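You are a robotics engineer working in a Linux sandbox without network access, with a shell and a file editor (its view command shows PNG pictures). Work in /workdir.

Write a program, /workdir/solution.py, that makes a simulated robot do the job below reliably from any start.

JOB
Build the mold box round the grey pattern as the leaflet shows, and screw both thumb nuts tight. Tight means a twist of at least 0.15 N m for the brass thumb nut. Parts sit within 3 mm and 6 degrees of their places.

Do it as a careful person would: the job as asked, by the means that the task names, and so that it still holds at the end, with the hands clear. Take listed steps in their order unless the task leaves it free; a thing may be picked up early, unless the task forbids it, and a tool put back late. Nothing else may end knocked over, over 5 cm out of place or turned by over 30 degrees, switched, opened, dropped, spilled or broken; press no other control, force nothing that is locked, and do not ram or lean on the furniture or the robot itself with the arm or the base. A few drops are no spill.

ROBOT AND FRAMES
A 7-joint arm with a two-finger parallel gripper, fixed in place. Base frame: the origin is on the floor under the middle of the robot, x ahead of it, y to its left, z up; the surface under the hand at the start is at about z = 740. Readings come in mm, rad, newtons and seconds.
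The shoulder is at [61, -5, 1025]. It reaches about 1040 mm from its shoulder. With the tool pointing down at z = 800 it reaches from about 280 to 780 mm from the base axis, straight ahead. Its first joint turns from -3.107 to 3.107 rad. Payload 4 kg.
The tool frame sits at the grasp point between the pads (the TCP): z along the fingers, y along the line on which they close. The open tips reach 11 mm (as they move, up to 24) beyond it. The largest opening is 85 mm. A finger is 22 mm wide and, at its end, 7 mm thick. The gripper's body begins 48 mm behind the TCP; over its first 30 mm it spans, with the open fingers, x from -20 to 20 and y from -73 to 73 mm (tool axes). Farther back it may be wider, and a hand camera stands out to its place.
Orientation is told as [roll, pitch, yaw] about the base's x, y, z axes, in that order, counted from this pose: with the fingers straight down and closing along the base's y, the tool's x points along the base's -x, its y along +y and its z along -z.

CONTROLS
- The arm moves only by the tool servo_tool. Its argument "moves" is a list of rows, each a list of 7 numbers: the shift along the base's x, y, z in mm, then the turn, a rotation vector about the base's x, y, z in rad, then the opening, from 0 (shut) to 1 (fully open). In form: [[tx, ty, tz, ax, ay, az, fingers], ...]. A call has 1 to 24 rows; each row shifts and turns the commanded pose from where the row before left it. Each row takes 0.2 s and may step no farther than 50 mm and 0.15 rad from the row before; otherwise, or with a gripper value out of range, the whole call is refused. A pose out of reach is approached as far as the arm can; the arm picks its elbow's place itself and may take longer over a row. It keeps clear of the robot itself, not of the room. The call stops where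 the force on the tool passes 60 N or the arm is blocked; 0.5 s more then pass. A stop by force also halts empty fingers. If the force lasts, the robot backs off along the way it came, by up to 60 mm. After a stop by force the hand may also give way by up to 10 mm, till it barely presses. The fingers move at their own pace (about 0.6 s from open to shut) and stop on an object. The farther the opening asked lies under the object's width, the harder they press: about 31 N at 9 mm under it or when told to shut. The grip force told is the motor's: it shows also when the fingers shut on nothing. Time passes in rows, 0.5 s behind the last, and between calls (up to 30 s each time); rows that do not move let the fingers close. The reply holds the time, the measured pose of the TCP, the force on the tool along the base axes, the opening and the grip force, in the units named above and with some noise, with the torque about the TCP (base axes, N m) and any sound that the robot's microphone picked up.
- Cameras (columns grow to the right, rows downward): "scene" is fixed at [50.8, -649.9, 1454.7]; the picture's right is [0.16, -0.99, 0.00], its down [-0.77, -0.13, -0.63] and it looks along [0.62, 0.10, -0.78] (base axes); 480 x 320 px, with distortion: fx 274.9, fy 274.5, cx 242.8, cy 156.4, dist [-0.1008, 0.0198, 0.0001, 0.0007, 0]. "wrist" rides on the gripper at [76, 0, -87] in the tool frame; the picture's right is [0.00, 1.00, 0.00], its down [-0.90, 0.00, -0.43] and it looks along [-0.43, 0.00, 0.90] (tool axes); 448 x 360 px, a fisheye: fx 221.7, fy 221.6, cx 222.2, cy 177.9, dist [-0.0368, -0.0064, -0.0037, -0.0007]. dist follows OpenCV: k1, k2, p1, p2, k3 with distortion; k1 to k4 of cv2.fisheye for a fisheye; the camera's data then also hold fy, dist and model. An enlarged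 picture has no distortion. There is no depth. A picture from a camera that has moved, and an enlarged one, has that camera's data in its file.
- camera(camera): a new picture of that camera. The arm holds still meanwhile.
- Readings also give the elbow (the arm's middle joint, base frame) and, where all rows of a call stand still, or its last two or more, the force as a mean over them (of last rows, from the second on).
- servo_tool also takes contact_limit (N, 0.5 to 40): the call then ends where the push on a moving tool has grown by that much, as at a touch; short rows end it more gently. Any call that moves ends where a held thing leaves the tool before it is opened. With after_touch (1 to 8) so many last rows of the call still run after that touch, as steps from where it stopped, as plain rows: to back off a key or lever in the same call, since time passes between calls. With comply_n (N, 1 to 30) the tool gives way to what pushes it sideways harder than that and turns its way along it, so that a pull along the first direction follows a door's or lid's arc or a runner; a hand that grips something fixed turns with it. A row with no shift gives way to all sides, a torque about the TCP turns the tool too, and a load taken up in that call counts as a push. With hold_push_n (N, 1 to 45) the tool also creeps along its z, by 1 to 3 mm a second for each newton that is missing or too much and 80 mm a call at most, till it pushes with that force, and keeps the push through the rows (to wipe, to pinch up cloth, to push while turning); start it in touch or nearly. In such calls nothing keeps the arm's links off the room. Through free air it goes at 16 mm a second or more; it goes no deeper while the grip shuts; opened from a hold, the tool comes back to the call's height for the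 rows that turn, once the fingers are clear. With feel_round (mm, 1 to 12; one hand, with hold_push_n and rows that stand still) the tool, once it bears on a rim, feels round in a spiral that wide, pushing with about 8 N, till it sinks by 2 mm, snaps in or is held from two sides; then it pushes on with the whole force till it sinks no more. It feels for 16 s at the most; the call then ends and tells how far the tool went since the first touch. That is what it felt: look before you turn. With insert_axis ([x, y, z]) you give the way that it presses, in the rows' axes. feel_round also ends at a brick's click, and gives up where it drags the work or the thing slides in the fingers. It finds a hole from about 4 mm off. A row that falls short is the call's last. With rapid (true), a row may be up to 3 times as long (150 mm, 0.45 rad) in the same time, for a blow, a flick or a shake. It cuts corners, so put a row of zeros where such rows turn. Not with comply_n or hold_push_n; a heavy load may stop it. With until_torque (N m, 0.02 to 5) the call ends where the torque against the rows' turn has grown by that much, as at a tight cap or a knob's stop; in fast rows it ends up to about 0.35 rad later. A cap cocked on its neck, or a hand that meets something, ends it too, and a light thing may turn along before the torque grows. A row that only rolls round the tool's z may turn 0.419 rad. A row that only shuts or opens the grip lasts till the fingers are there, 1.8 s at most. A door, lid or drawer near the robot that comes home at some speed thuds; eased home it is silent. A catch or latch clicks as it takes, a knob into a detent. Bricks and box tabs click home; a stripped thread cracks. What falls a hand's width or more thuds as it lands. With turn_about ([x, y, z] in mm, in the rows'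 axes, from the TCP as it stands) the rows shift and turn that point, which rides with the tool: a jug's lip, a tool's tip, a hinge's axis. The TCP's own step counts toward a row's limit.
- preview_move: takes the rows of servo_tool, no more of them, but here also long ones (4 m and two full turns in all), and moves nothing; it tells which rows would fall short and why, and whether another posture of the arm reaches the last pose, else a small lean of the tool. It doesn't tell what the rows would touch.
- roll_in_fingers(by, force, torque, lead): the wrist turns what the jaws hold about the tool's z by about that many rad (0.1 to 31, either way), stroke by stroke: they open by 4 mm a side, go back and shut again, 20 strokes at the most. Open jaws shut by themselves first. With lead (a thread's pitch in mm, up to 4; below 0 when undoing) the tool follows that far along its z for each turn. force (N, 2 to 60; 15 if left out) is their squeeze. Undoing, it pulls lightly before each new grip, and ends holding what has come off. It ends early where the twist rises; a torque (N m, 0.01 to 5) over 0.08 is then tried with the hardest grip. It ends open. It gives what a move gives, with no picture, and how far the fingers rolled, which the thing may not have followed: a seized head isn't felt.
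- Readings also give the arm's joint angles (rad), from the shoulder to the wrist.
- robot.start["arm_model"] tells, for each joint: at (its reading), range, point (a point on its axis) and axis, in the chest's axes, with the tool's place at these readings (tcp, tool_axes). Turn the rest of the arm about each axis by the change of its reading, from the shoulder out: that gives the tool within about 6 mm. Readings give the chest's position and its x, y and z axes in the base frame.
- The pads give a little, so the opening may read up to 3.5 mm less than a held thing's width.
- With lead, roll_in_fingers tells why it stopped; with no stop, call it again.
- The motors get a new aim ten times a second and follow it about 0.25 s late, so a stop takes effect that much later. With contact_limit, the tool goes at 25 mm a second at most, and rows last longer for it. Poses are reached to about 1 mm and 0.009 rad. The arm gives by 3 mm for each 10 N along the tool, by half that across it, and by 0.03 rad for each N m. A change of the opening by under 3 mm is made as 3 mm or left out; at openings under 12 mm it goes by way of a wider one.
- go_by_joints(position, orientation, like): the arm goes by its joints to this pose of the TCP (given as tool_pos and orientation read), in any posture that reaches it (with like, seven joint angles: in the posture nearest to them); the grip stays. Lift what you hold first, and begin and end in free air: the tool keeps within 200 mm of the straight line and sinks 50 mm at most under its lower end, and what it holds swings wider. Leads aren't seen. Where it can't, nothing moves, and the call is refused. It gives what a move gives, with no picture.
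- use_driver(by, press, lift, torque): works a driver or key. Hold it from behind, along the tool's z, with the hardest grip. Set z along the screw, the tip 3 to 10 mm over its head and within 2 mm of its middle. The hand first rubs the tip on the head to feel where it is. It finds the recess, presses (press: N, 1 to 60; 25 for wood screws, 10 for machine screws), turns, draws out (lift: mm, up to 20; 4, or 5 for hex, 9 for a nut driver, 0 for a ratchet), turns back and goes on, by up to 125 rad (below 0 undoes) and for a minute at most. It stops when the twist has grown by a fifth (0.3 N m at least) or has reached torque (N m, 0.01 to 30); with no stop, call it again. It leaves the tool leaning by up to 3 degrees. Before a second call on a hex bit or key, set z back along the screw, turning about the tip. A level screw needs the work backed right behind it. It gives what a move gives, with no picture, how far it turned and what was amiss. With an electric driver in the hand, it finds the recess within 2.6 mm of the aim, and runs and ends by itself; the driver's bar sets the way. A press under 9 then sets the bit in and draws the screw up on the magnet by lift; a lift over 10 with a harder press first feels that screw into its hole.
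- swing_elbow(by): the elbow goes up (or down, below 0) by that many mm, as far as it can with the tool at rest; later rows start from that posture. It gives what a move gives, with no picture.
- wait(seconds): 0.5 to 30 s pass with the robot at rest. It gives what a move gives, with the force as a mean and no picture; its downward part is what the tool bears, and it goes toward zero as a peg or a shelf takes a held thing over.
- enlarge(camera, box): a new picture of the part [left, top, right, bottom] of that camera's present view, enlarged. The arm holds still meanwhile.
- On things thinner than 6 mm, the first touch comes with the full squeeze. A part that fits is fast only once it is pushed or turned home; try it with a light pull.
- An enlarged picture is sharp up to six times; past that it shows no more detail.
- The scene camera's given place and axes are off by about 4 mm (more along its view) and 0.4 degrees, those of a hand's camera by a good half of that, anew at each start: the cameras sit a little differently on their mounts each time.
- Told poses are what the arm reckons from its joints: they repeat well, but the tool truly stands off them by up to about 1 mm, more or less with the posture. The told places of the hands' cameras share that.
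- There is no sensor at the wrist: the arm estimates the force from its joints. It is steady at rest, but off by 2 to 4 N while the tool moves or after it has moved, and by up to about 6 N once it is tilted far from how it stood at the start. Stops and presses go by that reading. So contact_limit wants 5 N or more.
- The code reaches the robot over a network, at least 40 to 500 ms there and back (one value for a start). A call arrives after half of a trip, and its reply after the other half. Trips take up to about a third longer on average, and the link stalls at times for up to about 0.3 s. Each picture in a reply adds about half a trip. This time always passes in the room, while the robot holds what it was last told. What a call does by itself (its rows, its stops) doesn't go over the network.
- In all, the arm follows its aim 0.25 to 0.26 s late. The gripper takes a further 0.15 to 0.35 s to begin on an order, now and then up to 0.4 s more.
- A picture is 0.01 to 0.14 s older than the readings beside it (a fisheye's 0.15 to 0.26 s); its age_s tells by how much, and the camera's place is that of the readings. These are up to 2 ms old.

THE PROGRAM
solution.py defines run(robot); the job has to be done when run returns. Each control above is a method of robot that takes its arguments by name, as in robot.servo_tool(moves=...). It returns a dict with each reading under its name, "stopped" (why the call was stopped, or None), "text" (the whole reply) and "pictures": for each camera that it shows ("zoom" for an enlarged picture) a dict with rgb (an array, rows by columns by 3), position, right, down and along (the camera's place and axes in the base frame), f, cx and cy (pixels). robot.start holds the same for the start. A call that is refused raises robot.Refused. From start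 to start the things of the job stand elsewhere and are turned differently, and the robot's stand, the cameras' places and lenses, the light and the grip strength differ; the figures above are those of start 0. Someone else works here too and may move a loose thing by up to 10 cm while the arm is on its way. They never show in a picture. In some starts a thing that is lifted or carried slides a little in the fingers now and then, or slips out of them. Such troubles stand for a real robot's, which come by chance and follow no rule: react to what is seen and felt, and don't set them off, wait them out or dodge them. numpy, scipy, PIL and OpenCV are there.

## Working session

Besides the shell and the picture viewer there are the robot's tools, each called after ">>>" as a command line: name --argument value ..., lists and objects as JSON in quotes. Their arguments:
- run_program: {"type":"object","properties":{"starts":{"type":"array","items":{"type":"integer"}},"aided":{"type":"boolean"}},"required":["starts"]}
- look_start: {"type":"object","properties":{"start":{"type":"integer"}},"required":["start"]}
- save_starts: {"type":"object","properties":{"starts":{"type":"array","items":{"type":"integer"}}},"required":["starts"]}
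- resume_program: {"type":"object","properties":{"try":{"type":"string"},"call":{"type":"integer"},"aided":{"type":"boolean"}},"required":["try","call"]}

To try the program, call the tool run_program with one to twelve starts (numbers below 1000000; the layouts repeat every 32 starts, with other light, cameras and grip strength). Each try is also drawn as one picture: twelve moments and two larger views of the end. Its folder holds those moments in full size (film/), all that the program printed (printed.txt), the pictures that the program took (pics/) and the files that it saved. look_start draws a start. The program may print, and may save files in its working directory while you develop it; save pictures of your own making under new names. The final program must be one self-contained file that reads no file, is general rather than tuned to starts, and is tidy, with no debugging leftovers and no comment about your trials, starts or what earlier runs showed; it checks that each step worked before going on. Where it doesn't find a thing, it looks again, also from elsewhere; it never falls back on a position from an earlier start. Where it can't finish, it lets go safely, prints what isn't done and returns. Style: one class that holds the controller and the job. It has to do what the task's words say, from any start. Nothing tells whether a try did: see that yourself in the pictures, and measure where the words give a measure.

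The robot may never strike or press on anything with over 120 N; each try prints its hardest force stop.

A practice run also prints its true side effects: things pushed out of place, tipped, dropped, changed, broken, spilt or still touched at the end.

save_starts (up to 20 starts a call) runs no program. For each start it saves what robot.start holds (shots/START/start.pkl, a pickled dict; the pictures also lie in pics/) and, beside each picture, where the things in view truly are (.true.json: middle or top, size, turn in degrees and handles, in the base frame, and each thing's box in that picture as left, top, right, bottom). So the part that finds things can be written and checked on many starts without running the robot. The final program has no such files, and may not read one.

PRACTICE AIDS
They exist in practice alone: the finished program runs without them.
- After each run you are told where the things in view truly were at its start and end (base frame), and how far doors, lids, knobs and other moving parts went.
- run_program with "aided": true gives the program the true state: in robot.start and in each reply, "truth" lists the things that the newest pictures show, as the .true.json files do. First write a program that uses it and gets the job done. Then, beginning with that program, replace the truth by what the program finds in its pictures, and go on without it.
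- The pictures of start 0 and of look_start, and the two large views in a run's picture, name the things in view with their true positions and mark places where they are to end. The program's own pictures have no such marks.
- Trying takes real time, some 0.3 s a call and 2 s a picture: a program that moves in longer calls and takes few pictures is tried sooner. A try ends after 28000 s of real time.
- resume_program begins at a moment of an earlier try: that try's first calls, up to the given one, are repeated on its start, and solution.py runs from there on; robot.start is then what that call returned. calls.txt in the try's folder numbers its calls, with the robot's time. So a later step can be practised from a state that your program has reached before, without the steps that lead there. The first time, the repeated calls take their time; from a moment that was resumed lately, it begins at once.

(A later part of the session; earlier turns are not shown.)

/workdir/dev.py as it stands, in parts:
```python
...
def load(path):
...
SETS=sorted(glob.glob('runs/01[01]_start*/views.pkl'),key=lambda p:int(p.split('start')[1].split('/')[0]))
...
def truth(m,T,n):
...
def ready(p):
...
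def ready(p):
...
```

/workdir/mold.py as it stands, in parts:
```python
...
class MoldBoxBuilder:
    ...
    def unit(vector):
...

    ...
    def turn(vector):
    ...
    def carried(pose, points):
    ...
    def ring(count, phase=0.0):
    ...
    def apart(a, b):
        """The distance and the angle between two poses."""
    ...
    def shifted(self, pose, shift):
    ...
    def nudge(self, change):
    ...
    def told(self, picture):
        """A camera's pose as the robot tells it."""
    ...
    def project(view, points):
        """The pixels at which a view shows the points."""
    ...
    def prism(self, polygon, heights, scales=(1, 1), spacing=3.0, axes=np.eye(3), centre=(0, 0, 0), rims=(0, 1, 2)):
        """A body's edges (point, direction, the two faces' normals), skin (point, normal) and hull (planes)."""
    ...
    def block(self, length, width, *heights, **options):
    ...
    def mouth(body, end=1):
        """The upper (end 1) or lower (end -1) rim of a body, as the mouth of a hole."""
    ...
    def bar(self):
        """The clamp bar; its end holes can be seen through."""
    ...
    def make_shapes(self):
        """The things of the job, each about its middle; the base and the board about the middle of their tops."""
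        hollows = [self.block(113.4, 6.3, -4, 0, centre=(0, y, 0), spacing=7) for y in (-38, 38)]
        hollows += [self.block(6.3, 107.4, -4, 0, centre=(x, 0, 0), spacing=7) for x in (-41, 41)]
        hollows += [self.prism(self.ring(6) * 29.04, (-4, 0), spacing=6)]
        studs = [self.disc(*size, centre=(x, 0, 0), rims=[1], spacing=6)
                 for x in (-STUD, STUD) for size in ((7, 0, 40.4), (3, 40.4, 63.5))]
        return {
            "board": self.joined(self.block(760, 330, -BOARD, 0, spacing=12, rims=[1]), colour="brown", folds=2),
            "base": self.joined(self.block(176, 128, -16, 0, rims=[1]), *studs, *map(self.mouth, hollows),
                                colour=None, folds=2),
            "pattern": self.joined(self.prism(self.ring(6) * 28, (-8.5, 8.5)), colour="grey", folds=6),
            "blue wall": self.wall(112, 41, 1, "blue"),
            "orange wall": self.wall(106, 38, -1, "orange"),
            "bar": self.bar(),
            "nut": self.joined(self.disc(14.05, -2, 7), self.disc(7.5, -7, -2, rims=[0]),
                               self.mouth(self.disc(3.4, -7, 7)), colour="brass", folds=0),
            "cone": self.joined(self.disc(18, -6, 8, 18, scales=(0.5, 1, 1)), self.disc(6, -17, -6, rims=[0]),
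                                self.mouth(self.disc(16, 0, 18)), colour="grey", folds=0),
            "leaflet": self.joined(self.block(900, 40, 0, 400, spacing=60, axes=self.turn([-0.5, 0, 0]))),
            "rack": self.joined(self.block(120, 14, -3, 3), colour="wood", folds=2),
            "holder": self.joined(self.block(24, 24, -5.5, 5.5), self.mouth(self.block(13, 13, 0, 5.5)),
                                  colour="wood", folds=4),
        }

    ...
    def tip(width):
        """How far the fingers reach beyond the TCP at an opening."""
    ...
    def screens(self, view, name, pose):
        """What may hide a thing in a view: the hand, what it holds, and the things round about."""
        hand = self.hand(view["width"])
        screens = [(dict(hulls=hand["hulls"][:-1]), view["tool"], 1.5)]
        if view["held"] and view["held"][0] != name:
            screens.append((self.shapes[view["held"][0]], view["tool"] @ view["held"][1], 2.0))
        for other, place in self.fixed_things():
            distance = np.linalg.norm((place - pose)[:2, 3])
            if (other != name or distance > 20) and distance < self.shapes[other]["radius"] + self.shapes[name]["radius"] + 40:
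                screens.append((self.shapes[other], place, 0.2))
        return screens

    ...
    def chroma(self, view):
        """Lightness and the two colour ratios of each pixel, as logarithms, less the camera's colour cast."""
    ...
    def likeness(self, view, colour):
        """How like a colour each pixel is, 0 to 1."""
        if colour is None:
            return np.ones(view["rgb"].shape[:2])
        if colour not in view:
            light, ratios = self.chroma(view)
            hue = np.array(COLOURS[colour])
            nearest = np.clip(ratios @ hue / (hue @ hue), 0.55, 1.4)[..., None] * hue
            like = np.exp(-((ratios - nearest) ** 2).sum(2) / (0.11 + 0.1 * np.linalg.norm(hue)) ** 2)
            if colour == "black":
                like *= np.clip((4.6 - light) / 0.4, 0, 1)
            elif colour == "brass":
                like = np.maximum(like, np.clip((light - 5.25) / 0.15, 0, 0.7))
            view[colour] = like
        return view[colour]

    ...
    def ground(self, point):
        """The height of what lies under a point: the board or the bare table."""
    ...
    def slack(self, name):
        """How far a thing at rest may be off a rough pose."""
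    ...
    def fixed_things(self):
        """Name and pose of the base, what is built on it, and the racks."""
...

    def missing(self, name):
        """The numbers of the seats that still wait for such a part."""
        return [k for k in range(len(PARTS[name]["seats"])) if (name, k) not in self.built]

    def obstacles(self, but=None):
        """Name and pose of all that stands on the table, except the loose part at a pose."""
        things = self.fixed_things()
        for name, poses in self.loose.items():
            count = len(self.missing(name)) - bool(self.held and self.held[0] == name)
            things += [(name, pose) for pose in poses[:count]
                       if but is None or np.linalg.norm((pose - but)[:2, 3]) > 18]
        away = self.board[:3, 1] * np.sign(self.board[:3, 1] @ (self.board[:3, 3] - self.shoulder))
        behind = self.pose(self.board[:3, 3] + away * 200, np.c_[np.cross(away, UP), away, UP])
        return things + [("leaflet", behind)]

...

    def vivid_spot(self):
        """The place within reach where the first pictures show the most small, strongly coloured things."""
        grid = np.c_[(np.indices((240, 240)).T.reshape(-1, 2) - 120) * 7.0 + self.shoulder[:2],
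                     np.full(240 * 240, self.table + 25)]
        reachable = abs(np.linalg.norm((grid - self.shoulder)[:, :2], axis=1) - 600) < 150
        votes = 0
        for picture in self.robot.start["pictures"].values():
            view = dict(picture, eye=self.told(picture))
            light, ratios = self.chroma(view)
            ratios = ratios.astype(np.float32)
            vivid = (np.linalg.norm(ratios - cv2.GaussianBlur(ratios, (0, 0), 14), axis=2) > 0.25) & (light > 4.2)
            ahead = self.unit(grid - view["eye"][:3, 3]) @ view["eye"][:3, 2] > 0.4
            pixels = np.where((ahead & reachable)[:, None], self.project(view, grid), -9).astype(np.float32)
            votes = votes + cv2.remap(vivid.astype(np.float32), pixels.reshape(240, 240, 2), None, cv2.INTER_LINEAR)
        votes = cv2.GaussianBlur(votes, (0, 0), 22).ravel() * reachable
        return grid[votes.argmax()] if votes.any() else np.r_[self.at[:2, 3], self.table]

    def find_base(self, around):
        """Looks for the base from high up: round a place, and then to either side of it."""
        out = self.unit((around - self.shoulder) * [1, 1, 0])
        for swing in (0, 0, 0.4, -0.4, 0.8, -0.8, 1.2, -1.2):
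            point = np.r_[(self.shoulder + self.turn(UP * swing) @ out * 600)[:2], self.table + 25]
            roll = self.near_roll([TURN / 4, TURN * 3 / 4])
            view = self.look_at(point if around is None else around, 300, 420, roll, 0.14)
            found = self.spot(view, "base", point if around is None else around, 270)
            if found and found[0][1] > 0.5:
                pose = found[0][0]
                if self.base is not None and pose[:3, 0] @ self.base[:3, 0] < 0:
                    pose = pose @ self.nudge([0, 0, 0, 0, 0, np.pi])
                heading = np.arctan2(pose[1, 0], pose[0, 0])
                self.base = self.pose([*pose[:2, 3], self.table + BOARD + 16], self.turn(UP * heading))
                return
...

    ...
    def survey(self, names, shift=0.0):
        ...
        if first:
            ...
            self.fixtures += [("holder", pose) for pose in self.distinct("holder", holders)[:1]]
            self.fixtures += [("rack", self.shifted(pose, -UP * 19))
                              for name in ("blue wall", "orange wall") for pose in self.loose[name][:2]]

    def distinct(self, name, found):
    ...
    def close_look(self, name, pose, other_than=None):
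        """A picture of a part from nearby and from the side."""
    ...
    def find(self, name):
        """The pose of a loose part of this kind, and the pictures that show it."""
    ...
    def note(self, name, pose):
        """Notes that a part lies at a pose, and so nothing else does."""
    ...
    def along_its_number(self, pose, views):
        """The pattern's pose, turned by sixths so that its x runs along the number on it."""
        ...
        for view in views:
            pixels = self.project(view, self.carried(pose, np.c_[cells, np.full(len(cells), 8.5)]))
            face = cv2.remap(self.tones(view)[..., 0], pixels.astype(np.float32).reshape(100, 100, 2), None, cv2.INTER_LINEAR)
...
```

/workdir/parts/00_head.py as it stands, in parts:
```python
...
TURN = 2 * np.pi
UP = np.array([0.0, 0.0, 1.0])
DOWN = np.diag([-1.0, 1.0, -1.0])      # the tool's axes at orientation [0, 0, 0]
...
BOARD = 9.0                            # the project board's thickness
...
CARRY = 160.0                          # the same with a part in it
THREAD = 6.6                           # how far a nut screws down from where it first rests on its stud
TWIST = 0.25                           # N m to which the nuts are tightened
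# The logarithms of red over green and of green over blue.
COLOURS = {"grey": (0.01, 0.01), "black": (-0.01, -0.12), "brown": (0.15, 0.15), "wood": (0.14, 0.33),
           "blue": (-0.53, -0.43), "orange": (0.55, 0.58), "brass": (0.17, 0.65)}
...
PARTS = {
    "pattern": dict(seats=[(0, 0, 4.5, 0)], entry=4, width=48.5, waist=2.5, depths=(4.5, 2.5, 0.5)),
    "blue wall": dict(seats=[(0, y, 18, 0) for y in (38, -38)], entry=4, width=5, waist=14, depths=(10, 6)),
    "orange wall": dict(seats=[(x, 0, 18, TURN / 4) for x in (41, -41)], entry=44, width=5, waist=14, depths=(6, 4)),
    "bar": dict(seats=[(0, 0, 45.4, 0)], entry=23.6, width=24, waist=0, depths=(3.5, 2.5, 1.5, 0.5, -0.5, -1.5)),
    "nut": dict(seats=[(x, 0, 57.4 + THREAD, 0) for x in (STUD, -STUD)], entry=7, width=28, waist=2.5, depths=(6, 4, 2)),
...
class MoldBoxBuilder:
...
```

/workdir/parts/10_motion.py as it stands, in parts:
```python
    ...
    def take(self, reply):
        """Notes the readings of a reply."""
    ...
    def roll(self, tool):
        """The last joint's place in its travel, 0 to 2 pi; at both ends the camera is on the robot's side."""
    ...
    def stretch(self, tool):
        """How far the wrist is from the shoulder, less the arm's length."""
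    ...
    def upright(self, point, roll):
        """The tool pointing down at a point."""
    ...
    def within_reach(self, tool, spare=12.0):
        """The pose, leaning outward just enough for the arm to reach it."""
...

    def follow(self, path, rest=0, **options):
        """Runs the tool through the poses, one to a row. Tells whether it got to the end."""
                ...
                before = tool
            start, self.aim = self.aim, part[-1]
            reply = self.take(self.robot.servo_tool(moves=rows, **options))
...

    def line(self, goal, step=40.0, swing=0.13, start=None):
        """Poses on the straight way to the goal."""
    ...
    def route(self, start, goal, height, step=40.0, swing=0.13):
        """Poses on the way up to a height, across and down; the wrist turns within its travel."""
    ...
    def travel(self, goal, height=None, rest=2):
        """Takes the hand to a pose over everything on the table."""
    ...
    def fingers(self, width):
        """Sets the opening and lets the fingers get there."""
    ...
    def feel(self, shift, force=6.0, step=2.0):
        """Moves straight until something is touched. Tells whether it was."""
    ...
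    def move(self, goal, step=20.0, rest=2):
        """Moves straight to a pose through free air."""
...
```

View /tmp/a.png

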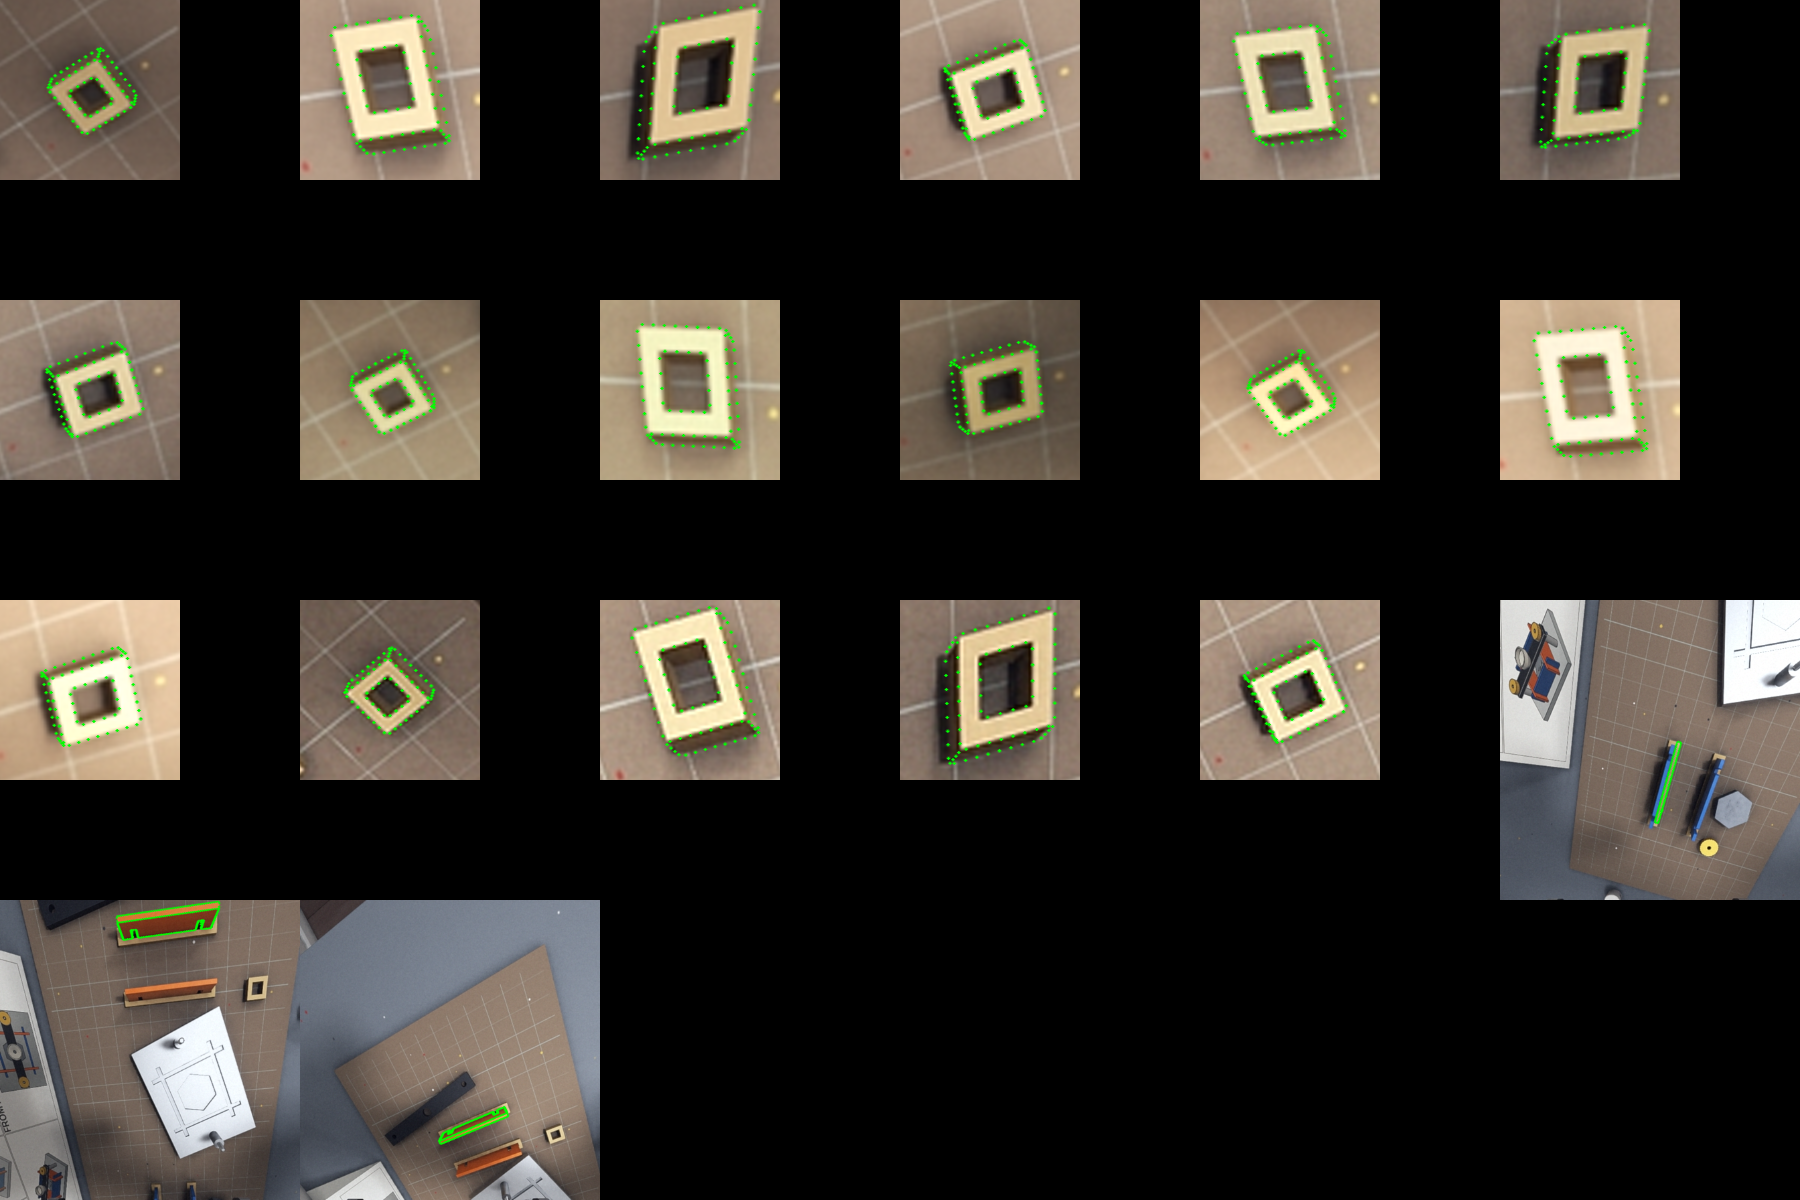

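```bash
cd /workdir && python - <<'E'
def sub(f,*pairs):
    s=open(f).read()
    for a,b in zip(pairs[::2],pairs[1::2]):
        assert a in s,(f,a); s=s.replace(a,b)
    open(f,'w').write(s)
open('/workdir/ed.py','w').write('''def sub(f,*pairs):
    f='/workdir/parts/'+f if '/' not in f else f
    s=open(f).read()
    for a,b in zip(pairs[::2],pairs[1::2]):
        assert a in s,(f,a); s=s.replace(a,b)
    open(f,'w').write(s)
def cut(f,a,b,new):
    f='/workdir/parts/'+f
    s=open(f).read(); i=s.index(a); j=s.index(b,i+1) if b else len(s)
    open(f,'w').write(s[:i]+new+s[j:])
''')
E
python - <<'E'
from ed import *
sub('07_shapes.py','self.prism(self.ring(6) * 28, (-8.5, 8.5))','self.prism(self.ring(6) * 28.2, (-8, 8), (1, 0.975))',
 'self.block(24, 24, -5.5, 5.5), self.mouth(self.block(13, 13, 0, 5.5))','self.block(24, 24, -5, 5), self.mouth(self.block(13, 13, 0, 5))')
sub('00_head.py','(0, 0, 4.5, 0)], entry=4, width=48.5, waist=2.5, depths=(4.5, 2.5, 0.5)','(0, 0, 4, 0)], entry=4, width=48.5, waist=2.5, depths=(4.5, 2.5, 0.5, -0.5)','"wood": (0.14, 0.33)','"wood": (0.09, 0.27)')
sub('20_see.py','0.55, 1.4)','0.67, 1.4)','''            elif colour == "brass":''','''            elif colour == "wood":
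                like *= np.clip((light - cv2.GaussianBlur(light, (0, 0), 20)) / 0.2, 0, 1)
            elif colour == "brass":''',
'''        for other, place in self.fixed_things():
            distance''','''        for other, place in self.fixed_things() + self.rack_under(name, pose):
            distance''')
sub('30_find.py','np.full(len(cells), 8.5)','np.full(len(cells), 8.5)','''            self.fixtures += [("rack", self.shifted(pose, -UP * 19))
                              for name in ("blue wall", "orange wall") for pose in self.loose[name][:2]]
''','',
'''            things += [(name, pose) for pose in poses[:count]
                       if but is None or np.linalg.norm((pose - but)[:2, 3]) > 18]
''','''            for pose in poses[:count]:
                if but is None or np.linalg.norm((pose - but)[:2, 3]) > 18:
                    things += [(name, pose)] + self.rack_under(name, pose)
''',
'''    def missing(''','''    def rack_under(self, name, pose):
        """The rack in which a wall at this pose stands, as a list of one or none."""
        racked = "wall" in name and pose[2, 2] > 0.9 and abs(pose[2, 3] - self.table - BOARD - 22) < 4
        return [("rack", self.shifted(pose, -UP * 19))] * bool(racked)

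    def missing(''')
cut('30_find.py','    def vivid_spot','    def find_base','''    def vivid_spot(self):
        """The place near the hand round which the first pictures show the most small blue and orange things."""
        grid = np.c_[(np.indices((240, 240)).T.reshape(-1, 2) - 120) * 7.0 + self.shoulder[:2],
                     np.full(240 * 240, self.table + 25)]
        reachable = (abs(np.linalg.norm((grid - self.shoulder)[:, :2], axis=1) - 590) < 150) & (
            np.linalg.norm((grid - self.at[:3, 3])[:, :2], axis=1) < 700)
        votes = 0
        for picture in self.robot.start["pictures"].values():
            view = dict(picture, eye=self.told(picture))
            light, ratios = self.chroma(view)
            ratios = ratios.astype(np.float32)
            odd = (ratios - cv2.GaussianBlur(ratios, (0, 0), 14)) * (light > 4.2)[..., None]
            vivid = np.dstack([odd.sum(2) < -0.45, odd.min(2) > 0.15]).astype(np.float32)
            ahead = self.unit(grid - view["eye"][:3, 3]) @ view["eye"][:3, 2] > 0.4
            pixels = np.where((ahead & reachable)[:, None], self.project(view, grid), -9).astype(np.float32)
            votes = votes + cv2.remap(vivid, pixels.reshape(240, 240, 2), None, cv2.INTER_LINEAR)
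        votes = (cv2.GaussianBlur(votes, (0, 0), 26) + 1e-4).prod(2).ravel()
        return grid[(votes * reachable).argmax()]

''')
E
cat > parts/40_grip.py <<'E'

    # ------------------------------------------------------------------ planning grips

    def seat(self, name, number):
        """A part's place in the base's frame."""
        *point, heading = PARTS[name]["seats"][number]
        return self.pose(point, self.turn(UP * heading))

    def posture_cost(self, tool):
        """How awkward a tool pose is for the arm; infinite where it cannot be had."""
        lean = np.arccos(np.clip(-tool[2, 2], -1, 1))
        off = abs(self.roll(tool) - np.pi)
        wrist = np.linalg.norm((tool[:3, 3] - self.hand_length * tool[:3, 2] - self.shoulder)[:2])
        if lean > 1.0 or self.stretch(tool) > -4.5 or off > (2.7 if lean < 0.3 else 1.9) or wrist < 230:
            return np.inf
        return 0.5 * lean + 0.02 * off ** 2 + 0.01 * max(0, self.stretch(tool) + 30) * min(lean, 0.3) + 0.003 * max(0, 330 - wrist)

    def crowding(self, tool, width, things, floor, rises=(0,)):
        """What it costs to have the hand this near to things; infinite where it would touch one or the floor."""
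        hand = self.hand(width)
        if self.carried(tool, hand["corners"])[:, 2].min() < floor + 0.5:
            return np.inf
        gap = min(self.gap(hand, self.shifted(tool, UP * rise), things) for rise in rises)
        return np.inf if gap < 1.0 else 0.06 * max(0, 5 - gap)

    def placing(self, name, grip):
        """The cost, number and pose on the base of the best free seat for a part that is held like this."""
        folds = self.shapes[name]["folds"] or 24
        ways = []
        for number, k in product(self.missing(name), range(folds)):
            seat = self.seat(name, number) @ self.nudge([0, 0, 0, 0, 0, k * TURN / folds])
            tool = self.base @ seat @ np.linalg.inv(grip)
            cost = max(self.posture_cost(tool), self.posture_cost(self.shifted(tool, UP * (PARTS[name]["entry"] + 4))))
            ways.append((cost + 0.5 * (name == "pattern" and k % 3 > 0), number, seat, tool))
        best = (np.inf, None, None)
        for cost, number, seat, tool in sorted(ways, key=lambda way: way[0]):
            if cost >= best[0]:
                break
            cost += self.crowding(tool, PARTS[name]["width"] + 8, self.fixed_things(), self.table + BOARD, (0, 20))
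            best = min(best, (cost, number, seat), key=lambda way: way[0])
        return best

    def grips(self, name, pose):
        """Ways to take a part as it lies: cost, tool pose, and whether it has to be set down and taken anew."""
        part, folds = PARTS[name], self.shapes[name]["folds"]
        slants = [0] if folds or pose[2, 2] > 0.995 else np.arange(-18, 19) * 0.157
        asides = {"bar": (0, 18, -18, 36, -36), "blue wall": (0, 12, -12), "orange wall": (0,), "pattern": (0,)}.get(
            name, (0, 4, -4) if len(slants) > 1 else (0,))
        for k, slant in product(range(folds or 24), slants):
            axes = pose[:3, :3] @ self.turn(UP * k * TURN / (folds or 24)) @ self.turn([0, slant, 0]) @ DOWN
            if axes[2, 2] > -0.5:
                continue
            for aside in asides:
                waist = self.pose(self.carried(pose, UP * part["waist"]) + axes[:, 0] * aside, axes)
                back = np.array([0, 0, self.tip(part["width"])])
                for angle in np.arange(0, 0.36 if folds else 0.001, 0.005):
                    leaning = self.turn(self.unit(np.cross(waist[:3, 3] - self.shoulder, UP)) * angle) @ axes
                    if self.stretch(self.pose(waist[:3, 3] - leaning @ back, leaning)) < (-14 if angle < 0.03 else -8):
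                        break
                anew = abs(slant) > 0.72 or angle > 0.13
                for rank, depth in enumerate(part["depths"]):
                    tool = self.pose(waist[:3, 3] + leaning @ (UP * depth - back), leaning)
                    yield (self.posture_cost(tool) + 0.8 * abs(slant) + 2 * angle + 0.08 * rank + 0.01 * abs(aside) + 3 * anew
                           + 0.01 * abs(self.roll(tool) - np.pi - self.reply["joint angles"][6]), tool, anew)

    def plan_grip(self, name, pose):
        """The best tool pose and opening to take a part with, and whether it has to be set down and taken anew."""
        things = self.obstacles(pose) + self.rack_under(name, pose)
        floor = self.table + BOARD
        if self.carried(pose, self.shapes[name]["corners"])[:, 2].min() < floor - 3:
            floor, things = self.table, things + [("board", self.board)]
        floor = np.clip(self.carried(pose, self.shapes[name]["corners"])[:, 2].min(), floor - 0.7, floor + 0.7)
        best = (np.inf, None)
        for cost, tool, anew in sorted(self.grips(name, pose), key=lambda way: way[0]):
            if cost >= best[0]:
                break
            crowd, opening = min((self.crowding(tool, PARTS[name]["width"] + room, things, floor) + extra,
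                                  PARTS[name]["width"] + room) for room, extra in ((13, 0), (7, 0.1)))
            if cost + crowd < best[0] and (tool[2, 2] < -0.94 or self.within_the_arms_means(tool)):
                if not anew:
                    later = self.placing(name, np.linalg.inv(tool) @ pose)[0]
                    cost, anew = cost + min(0.5 * later, 3), later == np.inf
                best = min(best, (cost + crowd, (tool, opening, anew)), key=lambda way: way[0])
        if best[1] is None:
            raise RuntimeError(f"there is no room to grip the {name}")
        return best[1]

    def within_the_arms_means(self, tool):
        """Whether the robot itself holds that it can get to a pose."""
        path = self.route(self.aim, tool, self.table + CARRY)
        path = [self.aim] + path[::-(len(path) // 22 + 1)][::-1]
        return self.robot.preview_move(moves=self.rows(path))["every row is in reach"]

    # ------------------------------------------------------------------ picking up and setting down

    def check_held(self):
        """Raises if the part is no longer between the fingers."""
        if self.held and ("left the tool" in (self.reply["stopped"] or "")
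                          or self.width < PARTS[self.held[0]]["width"] * 0.9 - 1.5):
            name, grip = self.held
            self.held = None
            place = self.at @ grip
            self.loose[name].insert(0, self.shifted(place, UP * (self.table + 20 - place[2, 3])))
            raise RuntimeError(f"the {name} slipped out of the fingers")

    def backed(self, tool, distance):
        """A tool pose drawn back along its fingers."""
        return self.within_reach(self.shifted(tool, -tool[:3, 2] * distance), 4)

    def pick(self, name, pose, views):
        """Takes a part and lifts it a little. Tells whether it has to be set down and taken anew."""
        tool, opening, anew = self.plan_grip(name, pose)
        self.opening = opening / 85
        above = self.backed(tool, 42)
        self.travel(self.backed(tool, 42 if tool[2, 2] < -0.9 else 75))
        view = self.picture(self.carried(pose, self.shapes[name]["corners"]), 22)
        if self.fit([view], name, pose, [1, 1, 0.7, 0.02, 0.02, 0.02])[1] < 0.4:
            raise RuntimeError(f"the {name} is no longer where it was")
        shift = (self.fit(views + [view], name, pose, self.slack(name))[0] - pose)[:3, 3] * [1, 1, 0]
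        pose, tool = self.shifted(pose, shift), self.shifted(tool, shift)
        self.move(self.shifted(above, shift), rest=0)
        touched = not self.follow(self.line(self.backed(tool, 8), 5) + self.line(tool, 2, start=self.backed(tool, 8)),
                                  contact_limit=8)
        if touched:
            if np.linalg.norm((self.at - tool)[:3, 3]) > 2.5:
                raise RuntimeError(f"the fingers met something on their way to the {name}")
            self.move(self.shifted(self.aim, UP * 1.2))
        self.fingers(0)
        if abs(self.width - PARTS[name]["width"]) > 1.5 + 0.07 * PARTS[name]["width"]:
            raise RuntimeError(f"the fingers did not close on the {name}")
        grip = np.linalg.inv(self.at) @ pose
        grip[1, 3] -= self.carried(grip, UP * PARTS[name]["waist"])[1]
        self.held = (name, grip)
        self.loose[name].pop(0)
        self.fixtures += self.rack_under(name, pose)
        self.move(self.within_reach(self.shifted(self.aim, UP * (2.5 if anew else 12)), 3), 3, 0)
        return anew

    def let_go(self):
        """Opens the fingers a little and draws them back."""
        name, grip = self.held
        self.held = None
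        self.fingers(max(self.width, PARTS[name]["width"]) + 9)
        self.move(self.backed(self.aim, 22), 8, 0)

    def resting_places(self, name, grip):
        """Poses on the table or board at which a held part may be set down, the best first."""
        shape, now = self.shapes[name], self.at @ grip
        if shape["folds"]:
            ways = [(abs(k) * 0.1, self.turn(UP * k * 0.3) @ self.turn(UP * np.arctan2(now[1, 0], now[0, 0])))
                    for k in range(-5, 6)]
        else:
            lying = {"nut": 1.57, "cone": 1.14}[name]
            heading = np.arctan2(grip[1, 1], grip[1, 0])
            ways = [(cost, self.turn(UP * k * TURN / 8) @ self.turn([tilt, 0, 0]) @ self.turn(UP * -heading))
                    for cost, size in ((0, 0), (0.5, 0.35), (4, lying)) for tilt in {size, -size} for k in range(8)
                    if size != 0.35 or name == "nut"]
        spots = now[:3, 3] + np.c_[np.indices((25, 25)).T.reshape(-1, 2) - 12, np.zeros(625)] * 18
        places = []
        for spot, (cost, axes) in product(spots, ways):
            radius = np.linalg.norm((spot - self.shoulder)[:2])
            x, y, _ = abs((spot - self.board[:3, 3]) @ self.board[:3, :3])
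            if 430 < radius < 725 and x < 330 and y < 290:
                height = self.ground(spot) - (shape["corners"] @ axes[2]).min()
                places.append((cost + np.linalg.norm((spot - now[:3, 3])[:2]) / 100, self.pose([*spot[:2], height], axes)))
        return [place for _, place in sorted(places, key=lambda item: item[0])]

    def set_down(self):
        """Sets the held part down on a free spot from which it can be taken well."""
        name, grip = self.held
        shape, things = self.shapes[name], self.obstacles()
        for place in self.resting_places(name, grip):
            tool = place @ np.linalg.inv(grip)
            floor = self.ground(place[:3, 3])
            even = all(self.ground(point) == floor for point in place[:3, 3] + self.ring(8) * min(shape["radius"], 30))
            if (even and self.posture_cost(tool) < np.inf and self.gap(shape, place, things) > 14
                    and self.crowding(self.shifted(tool, UP * 2), PARTS[name]["width"] + 13, things, floor) == 0
                    and min(way[0] for way in self.grips(name, place)) < (3 if name == "bar" else 5)
                    and (tool[2, 2] < -0.94 or self.within_the_arms_means(tool))):
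                break
        else:
            raise RuntimeError(f"there is no room to set the {name} down")
        low = self.line(self.shifted(tool, UP * 3), 6, 0.04)
        if abs(low[0][2, 3] - low[-1][2, 3]) < 2 and self.apart(low[0], low[-1])[1] < 0.02 and all(
                min(self.gap(shape, step @ grip, things), self.gap(self.hand(self.width), step, things)) > 4 for step in low):
            self.move(low[-1], 6, 0)
        else:
            self.travel(self.within_reach(self.shifted(tool, UP * 10), 3))
        self.feel(UP * (tool[2, 3] - 4 - self.aim[2, 3]), 5.5, 1.5)
        self.check_held()
        self.note(name, place)
        self.let_go()

    # ------------------------------------------------------------------ putting a part in

    def refit_base(self, view):
        """Corrects the base's pose from a view. Tells whether it was about where it was thought to be."""
        pose, merit = max((self.fit([view], "base", self.base, [2, 2, 0.15, 0.001, 0.001, 0.02], reach) for reach in (1, 5)),
                          key=lambda item: item[1])
        if merit > 0.5:
            self.base = self.pose([*pose[:2, 3], self.base[2, 3]], self.turn(UP * np.arctan2(pose[1, 0], pose[0, 0])))
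        return merit > 0.5

    def refit_grip(self, view):
        """Measures how the part sits in the fingers, in which it may have slid or turned."""
        name, grip = self.held
        pivot = self.pose([0, 0, self.tip(self.width) - 6])
        fits = []
        for x, z, pitch in product((0, 3, -3, 7, -7), (0, 3, 7), (0, 0.07, -0.07, 0.17, -0.17)):
            seed = view["tool"] @ pivot @ self.nudge([x, 0, z, 0, pitch, 0]) @ np.linalg.inv(pivot) @ grip
            pose, merit = self.fit([view], name, seed, [2, 0.5, 0.8, 0.03, 0.03, 0.01], 1.5, view["tool"][:3, :3])
            gap, angle = self.apart(pose, view["tool"] @ grip)
            fits.append((merit - 0.006 * gap - 0.3 * angle, pose))
        merit, pose = max(fits, key=lambda item: item[0])
        if merit < 0.35:
            raise RuntimeError(f"the {name} is not seen to sit in the fingers as it should")
        self.held = (name, np.linalg.inv(view["tool"]) @ pose)

    def size_up(self):
        """Measures the held part and the base under it in one picture. Tells whether the base was there."""
        name, grip = self.held
        view = self.picture(np.r_[self.carried(self.at @ grip, self.shapes[name]["corners"]),
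                                  self.carried(self.base, self.shapes["base"]["corners"][4:8])], 5)
        self.refit_grip(self.picture(self.carried(self.at @ grip, self.shapes[name]["corners"]), 25))
        view["held"] = self.held
        return self.refit_base(view)

    def lower(self, goal):
        """Lowers the held part by feel, feeling round where it stands on a rim. Tells whether it went home."""
        for feeling_round in (False, True, True):
            if feeling_round:
                self.take(self.robot.servo_tool(moves=self.rows([self.aim] * 3), hold_push_n=10, feel_round=3,
                                                insert_axis=[0, 0, -1]))
                self.aim = self.at
                self.check_held()
            before = self.at[2, 3]
            self.feel(UP * min(goal[2, 3] - 5 - self.aim[2, 3], -3), 8)
            self.check_held()
            if self.at[2, 3] - goal[2, 3] < 1.5:
                return True
        return False

    def insert(self):
        """Carries the held part to the base and puts it into a free seat. Returns the seat's number."""
        name = self.held[0]
        for _ in range(4):
            cost, number, seat = self.placing(name, self.held[1])
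            if cost == np.inf:
                raise RuntimeError(f"the {name} cannot be put in as it is held")

            def goal(rise=0.0):
                return self.shifted(self.base @ seat @ np.linalg.inv(self.held[1]), UP * rise)

            self.travel(self.within_reach(goal(self.table + CARRY - goal()[2, 3]), 5))
            if not self.size_up():
                self.find_base(self.base[:3, 3])
                continue
            self.travel(goal(PARTS[name]["entry"] + 6))
            if not self.size_up():
                continue
            self.align(goal(PARTS[name]["entry"] + 3))
            if self.lower(goal()):
                return number
            self.move(self.shifted(self.at, UP * (goal(PARTS[name]["entry"] + 8)[2, 3] - self.at[2, 3])), 4, 0)
        raise RuntimeError(f"the {name} does not go in")
E
cat > parts/50_job.py <<'E'

    # ------------------------------------------------------------------ the job

    def inspect(self, name, number):
        """Looks from two sides at the part in a seat. Returns its pose, or None, and the pictures."""
        seat = self.built.get((name, number), self.seat(name, number))
        views = [self.close_look(name, self.base @ seat)]
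        views.append(self.close_look(name, self.base @ seat, views[0]))
        if not any([self.refit_base(view) for view in views]):
            self.find_base(self.base[:3, 3])
            return None, views
        changes = [[0] * 6, [0, 0, 4, 0, 0, 0], [0, 0, -4, 0, 0, 0], [0, 0, 2, 0, 0.04, 0], [0, 0, 2, 0, -0.04, 0],
                   [0, 0, 0, 0.1, 0, 0], [0, 0, 0, -0.1, 0, 0]]
        pose, merit = max((self.fit(views, name, self.base @ seat @ self.nudge(change), [2, 2, 2, 0.06, 0.06, 0.03])
                           for change in changes), key=lambda item: item[1])
        return (pose if merit > 0.45 else None), views

    def seated(self, name, number, pose):
        """Whether a part at this pose sits properly in a seat."""
        off = np.linalg.inv(self.base @ self.seat(name, number)) @ pose
        rises = (self.carried(off, self.shapes[name]["corners"]) - self.shapes[name]["corners"])[:, 2]
        folds = self.shapes[name]["folds"]
        twist = abs(np.sin(folds / 2 * np.arctan2(off[1, 0], off[0, 0])) * 2 / max(folds, 1))
        return (np.linalg.norm(off[:2, 3]) < 2.2 and rises.max() < 2.4 and rises.min() > -3 - THREAD * (name == "nut")
                and off[2, 2] > np.cos(0.08) and twist < 0.08)

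    def build_in(self, name):
        """Fetches one part, puts it in, and checks that it sits."""
        pose, views = self.find(name)
        if name == "pattern":
            pose = self.along_its_number(pose, views)
        if self.pick(name, pose, views):
            self.set_down()
            return
        number = self.insert()
        self.let_go()
        pose, views = self.inspect(name, number)
        if pose is None or not self.seated(name, number, pose):
            self.loose[name].insert(0, self.base @ self.seat(name, number) if pose is None else pose)
            raise RuntimeError(f"the {name} does not sit in its place")
        self.built[name, number] = np.linalg.inv(self.base) @ pose

    def tighten(self, number):
        """Screws a nut that sits on its stud down on the bar."""
        height = self.built["nut", number][2, 3] + PARTS["nut"]["waist"] - 5 + self.tip(28)

        def goal(rise=0.0):
            stud = self.carried(self.base, np.r_[self.seat("nut", number)[:2, 3], height + rise])
            return self.upright(stud, 4.45)

        self.opening = 38 / 85
        self.travel(goal(30))
        if not self.refit_base(self.picture(self.carried(self.base, self.shapes["base"]["corners"][4:8]), 5)):
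            self.find_base(self.base[:3, 3])
            raise RuntimeError("the base is no longer where it was")
        self.align(goal(16))
        if self.feel(-UP * 16, 8):
            raise RuntimeError("the fingers met something on their way to the nut")
        for _ in range(6):
            self.take(self.robot.roll_in_fingers(by=31, force=15, torque=TWIST, lead=1))
            self.aim, self.opening = self.at, self.width / 85
            if "twist" in self.reply["text"]:
                break
        self.move(self.backed(self.aim, 25), 8, 0)
        pose, _ = self.inspect("nut", number)
        if pose is None:
            raise RuntimeError("the nut is not on its stud")
        self.built["nut", number] = np.linalg.inv(self.base) @ pose
        self.tight.add(number)

    def recover(self):
        """Frees the hand after something went wrong: what it holds is set down."""
        self.aim = self.at
        if self.held:
            self.set_down()
        else:
            self.fingers(max(self.width + 9, 20))
            self.follow(self.line(self.backed(self.aim, 30), 10))

    def keep_trying(self, step, done, tries):
        """Runs a step until it is done, recovering from what goes wrong."""
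        for _ in range(tries):
            if done():
                return
            try:
                step()
            except RuntimeError as trouble:
                print(f"{trouble}; trying again")
                self.recover()
        if not done():
            raise RuntimeError("too much went wrong")

    def run(self):
        self.keep_trying(self.calibrate, lambda: self.cast.any(), 3)
        self.keep_trying(lambda: self.survey(PARTS), lambda: self.board is not None, 3)
        for name in PARTS:
            self.keep_trying(lambda: self.build_in(name), lambda: not self.missing(name), 9)
            if name == "nut":
                for number in range(2):
                    self.keep_trying(lambda: self.tighten(number), lambda: number in self.tight, 4)
        self.travel(self.upright(self.base[:3, 3] + UP * 200, np.pi))


def run(robot):
    MoldBoxBuilder(robot).run()
E
python - <<'E'
from ed import *
cut('10_motion.py','    def follow(','            start, self.aim','''    def rows(self, path):
        """The rows that take the tool from the first pose through the others."""
        turns = [Rotation.from_matrix(b[:3, :3] @ a[:3, :3].T).as_rotvec() for a, b in zip(path, path[1:])]
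        return [[float(v) for v in (*(b - a)[:3, 3], *turn, self.opening)] for a, b, turn in zip(path, path[1:], turns)]

    def follow(self, path, rest=0, **options):
        """Runs the tool through the poses, one to a row. Tells whether it got to the end."""
        path = list(path) + [path[-1]] * rest
        for first in range(0, len(path), 24):
            part = path[first:first + 24]
            rows = self.rows([self.aim] + part)
''')
E
sh build.sh
cat > trace.py <<'E'
"""dev only: logging subclass"""
import sys,time,pickle,copy,traceback,types; sys.path.insert(0,'/workdir')
import numpy as np, cv2
np.set_printoptions(precision=2,suppress=True,linewidth=220)
def make(Base):
  class T(Base):
    def __init__(s,robot):
        s.log=open('log.txt','w',buffering=1); s.nv=0; s.calls=0; s.depth=0
        outer=s
        class R:
            def __getattr__(_,k):
                f=getattr(robot,k)
                if not callable(f) or k=='Refused': return f
                def g(**kw):
                    outer.calls+=1; r=f(**kw)
                    if k not in('servo_tool','enlarge','preview_move') or r.get('stopped') or 'feel_round' in kw or 'out of reach' in r['text']:
                        outer.p('  <%s %s> %s'%(k,{a:b for a,b in kw.items() if a!='moves'},(r.get('stopped') or '')[:90] if k=='servo_tool' and 'feel_round' not in kw and r.get('stopped') else [l for l in r['text'].split('\n') if not l.startswith(('t:','tool_pos','orient','joint','elbow','chest','grip_'))]),r.get('tool_pos'),r.get('force'))
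                    return r
                return g
        super().__init__(R())
    def p(s,*a): print('%4d %5.0f'%(s.calls,getattr(s,'reply',{}).get('t',0)),*a,file=s.log)
    def ps(s,P):
        if P is None: return None
        return '%s t%.1f y%.1f'%(P[:3,3].round(1),np.degrees(np.arccos(min(1,abs(P[2,2])))),np.degrees(np.arctan2(P[1,0],P[0,0])))
    def picture(s,*a):
        v=super().picture(*a); s.nv+=1; v['id']=s.nv
        pickle.dump(dict(view={k:x for k,x in v.items()},state=s.state()),open('v%03d.pkl'%s.nv,'wb')); return v
    def state(s): return copy.deepcopy({k:getattr(s,k) for k in s.__dict__ if k not in('log','robot','shapes','hands','reply')})
    def snap(s,tag):
        pickle.dump(dict(state=s.state(),start=s.robot.start),open('state_%d_%s.pkl'%(s.calls,tag.replace(' ','_')),'wb'))
    def find_base(s,a): super().find_base(a); s.p('find_base',a.round(),s.ps(s.base))
    def calibrate(s): super().calibrate(); s.p('calibrated',s.ps(s.base),'table %.2f'%s.table,s.mount*[1,1,1,1e3,1e3,1e3],s.cast)
    def survey(s,*a): super().survey(*a); s.p('survey',{k:[P[:2,3].round().tolist() for P in v[:3]] for k,v in s.loose.items()})
    def build_in(s,n): s.snap(n); s.p('=== build',n,time.strftime('%H:%M:%S')); super().build_in(n)
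    def tighten(s,n): s.snap('tighten%d'%n); s.p('=== tighten',n); super().tighten(n)
    def best_fit(s,v,n,seeds): r=super().best_fit(v,n,seeds); s.p('best_fit',n,[x['id'] for x in v],s.ps(r[0]),'%.2f'%r[1]); return r
    def examine(s,n,g):
        r=super().examine(n,g)
        if not r: s.p('examine failed',n,s.nv,g[:3,3].round())
        return r
    def plan_grip(s,n,P):
        t=time.process_time(); r=super().plan_grip(n,P); g=np.linalg.inv(r[0])@P
        s.p('plan',s.ps(r[0]),'roll %.2f stretch %.0f'%(s.roll(r[0]),s.stretch(r[0])),r[1:],'grip',s.ps(g),'%.1fs'%(time.process_time()-t)); return r
    def pick(s,*a): r=super().pick(*a); s.p('picked w',s.width,s.ps(s.held[1])); return r
    def fit(s,*a,**k): r=super().fit(*a,**k); s.fits.append(r[1]); del s.fits[:-80]; return r
    fits=[]
    def refit_grip(s,v):
        try: super().refit_grip(v)
        finally: s.p('grip',v['id'],s.ps(s.held[1]),'ax',s.held[1][:2,2].round(3)*1000,'%.2f'%max(s.fits[-75:]))
    def refit_base(s,v): r=super().refit_base(v); s.p('base',v['id'],s.base[:2,3].round(2),'%.2f'%np.degrees(np.arctan2(s.base[1,0],s.base[0,0])),'%.2f'%max(s.fits[-2:])); return r
    def align(s,g): c=s.calls; super().align(g); s.p('align',(s.calls-c)//2,(s.at-g)[:3,3],'%.1f mrad'%(1e3*s.apart(s.at,g)[1]),'roll %.2f stretch %.0f'%(s.roll(g),s.stretch(g)))
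    def lower(s,g): r=super().lower(g); s.p('lower',r,(s.at-g)[:3,3]); return r
    def inspect(s,n,k):
        r=super().inspect(n,k); s.p('inspect',n,k,s.nv,None if r[0] is None else s.ps(np.linalg.inv(s.base@s.seat(n,k))@r[0]),'%.2f'%max(s.fits[-7:])); return r
    def set_down(s): s.p('set_down'); super().set_down(); s.p('set down at',s.ps(s.at))
    def recover(s): s.p('!!! recover',sys.exc_info()[1]); super().recover()
  return T
E
cat > solution.py <<'E'
import sys; sys.path.insert(0,'/workdir')
import importlib.util
from mold import MoldBoxBuilder
spec=importlib.util.spec_from_file_location('tr_','/workdir/trace.py'); tr=importlib.util.module_from_spec(spec); spec.loader.exec_module(tr)
def run(robot):
    tr.make(MoldBoxBuilder)(robot).run()
E
mv trace.py tracer.py; cat > solution.py <<'E'
import sys; sys.path.insert(0,'/workdir')
from mold import MoldBoxBuilder
import tracer
def run(robot):
    tracer.make(MoldBoxBuilder)(robot).run()
E
cat > t10.py <<'E'
from dev import *
import json
for s in range(16):
    S=pickle.load(open(f'shots/{s}/start.pkl','rb')); m=MoldBoxBuilder(types.SimpleNamespace(start=S))
    T=sum([ (lambda j:j if isinstance(j,list) else sum([x for x in j.values() if isinstance(x,list)],[]))(json.load(open(f))) for f in glob.glob(f'shots/{s}/pics/*.true.json')],[])
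    B=[t['centre'] for t in T if isinstance(t,dict) and 'mold base' in t.get('name','')]
    print(s,int(np.linalg.norm((m.vivid_spot()-B[0])[:2])) if B else m.vivid_spot(),end=' | ')
print()
for p in SETS[:4]:
    m,V,T=ready(p); m.within_the_arms_means=lambda t:True
    for name in PARTS: m.loose[name]=[P for P,_ in truth(m,T,name)]
    for name in PARTS:
        vs=[v for v in V if v['name']==name.split()[0]]
        for k,(g,tilt) in enumerate(truth(m,T,name)):
            if tilt>3:
                pair=vs[2*k:2*k+2]; g=m.best_fit(pair,name,[s for v in pair for s,_ in m.spot(v,name,g[:3,3],27,True)[:4]])[0]
            t=time.time()
            try:
                tool,op,anew=m.plan_grip(name,g); gr=np.linalg.inv(tool)@g
                print(p[9:17],name,tilt,'lean %.0f slant %.0f roll %.1f'%(np.degrees(np.arccos(-tool[2,2])),np.degrees(np.arccos(min(1,-gr[2,2]))),m.roll(tool)),gr[:3,3],op,anew,'%.2f'%m.placing(name,gr)[0],'%.1fs'%(time.time()-t))
            except RuntimeError as e: print(p[9:17],name,e,'%.1fs'%(time.time()-t))
E
OMP_NUM_THREADS=1 python t10.py
```

```text
0 144 | 1 180 | 2 71 | 3 151 | 4 146 | 5 150 | 6 172 | 7 109 | 8 183 | 9 165 | 10 71 | 11 15 | 12 142 | 13 29 | 14 147 | 15 136 | 
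start0/v pattern 19 lean 19 slant 0 roll 3.0 [ 0.   0.  19.4] 61.5 False 0.10 0.1s
start0/v blue wall 0 lean 0 slant 0 roll 1.4 [ 0.    0.   28.29] 18 False 0.04 0.1s
start0/v blue wall 0 lean 1 slant 1 roll 1.4 [ 0.05  0.28 28.29] 18 False 0.05 0.0s
start0/v orange wall 0 lean 0 slant 0 roll 3.5 [-0.    0.   32.29] 18 False 0.10 0.0s
start0/v orange wall 0 lean 2 slant 2 roll 3.5 [-0.39 -0.17 32.29] 18 False 0.09 0.0s
start0/v bar 0 lean 6 slant 6 roll 1.7 [ 0.    0.   21.58] 37 False 0.10 0.1s
start0/v nut 0 lean 0 slant 0 roll 2.9 [ 0.    0.   20.34] 41 False 0.00 0.1s
start0/v nut 0 lean 0 slant 0 roll 3.4 [ 0.   -0.   20.34] 41 False 0.00 0.0s
start0/v cone 0 lean 0 slant 0 roll 2.9 [ 0.   -0.   29.12] 49 False 0.00 0.1s
start1/v pattern 0 lean 0 slant 0 roll 2.5 [ 0.   0.  19.4] 61.5 False 0.10 0.1s
start1/v blue wall 0 lean 0 slant 0 roll 4.4 [-0.    0.   28.29] 18 False 0.02 0.1s
start1/v blue wall 0 lean 0 slant 0 roll 1.3 [ 0.    0.   28.29] 18 False 0.02 0.0s
start1/v orange wall 0 lean 0 slant 0 roll 3.4 [ 0.    0.   32.29] 18 False 0.10 0.0s
start1/v orange wall 0 lean 0 slant 0 roll 3.5 [ 0.    0.   32.29] 18 False 0.10 0.0s
start1/v bar 0 lean 2 slant 2 roll 3.7 [ 0.    0.   21.58] 37 False 0.05 0.2s
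start1/v nut 0 lean 0 slant 0 roll 2.8 [ 0.    0.   20.34] 41 False 0.00 0.1s
start1/v nut 0 lean 0 slant 0 roll 2.8 [ 0.    0.   20.34] 41 False 0.00 0.0s
start1/v cone 0 lean 0 slant 0 roll 2.9 [-0.    0.   29.12] 49 False 0.00 0.1s
start2/v pattern 0 lean 0 slant 0 roll 3.1 [-0.  -0.  23.4] 61.5 False 0.01 0.1s
start2/v blue wall 0 lean 0 slant 0 roll 4.4 [ 0.    0.   28.29] 18 False 0.05 0.1s
start2/v blue wall 0 lean 0 slant 0 roll 4.4 [ 0.    0.   28.29] 18 False 0.05 0.0s
start2/v orange wall 0 lean 0 slant 0 roll 3.4 [ 0.    0.   32.29] 18 False 0.10 0.0s
start2/v orange wall 0 lean 0 slant 0 roll 3.5 [ 0.    0.   32.29] 18 False 0.10 0.0s
start2/v bar 0 lean 0 slant 0 roll 4.3 [-0.    0.   20.58] 37 False 0.05 0.1s
start2/v nut 0 lean 0 slant 0 roll 3.4 [ 0.    0.   20.34] 41 False 0.00 0.1s
start2/v nut 54 lean 45 slant 9 roll 3.7 [ 0.39  0.   20.31] 41 False 0.08 0.7s
start2/v cone 66 lean 48 slant 18 roll 4.5 [-0.02 -0.   28.49] 49 False 0.16 0.5s
start3/v pattern 0 lean 0 slant 0 roll 3.3 [ 0.  -0.  19.4] 61.5 False 0.10 0.1s
start3/v blue wall 0 lean 0 slant 0 roll 4.5 [ 0.    0.   28.29] 18 False 0.05 0.1s
start3/v blue wall 0 lean 1 slant 1 roll 1.4 [ 0.04  0.21 28.29] 18 False 0.05 0.0s
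start3/v orange wall 0 lean 0 slant 0 roll 3.4 [ 0.    0.   32.29] 18 False 0.10 0.0s
start3/v orange wall 0 lean 0 slant 0 roll 3.5 [ 0.    0.   32.29] 18 False 0.10 0.0s
start3/v bar 0 lean 12 slant 12 roll 1.7 [ 0.    0.   24.58] 37 True 0.15 0.1s
start3/v nut 0 lean 0 slant 0 roll 2.8 [ 0.    0.   20.34] 41 False 0.00 0.1s
start3/v nut 0 lean 0 slant 0 roll 3.0 [ 0.    0.   20.34] 41 False 0.00 0.0s
start3/v cone 0 lean 0 slant 0 roll 2.8 [ 0.    0.   29.12] 49 False 0.00 0.1s
```

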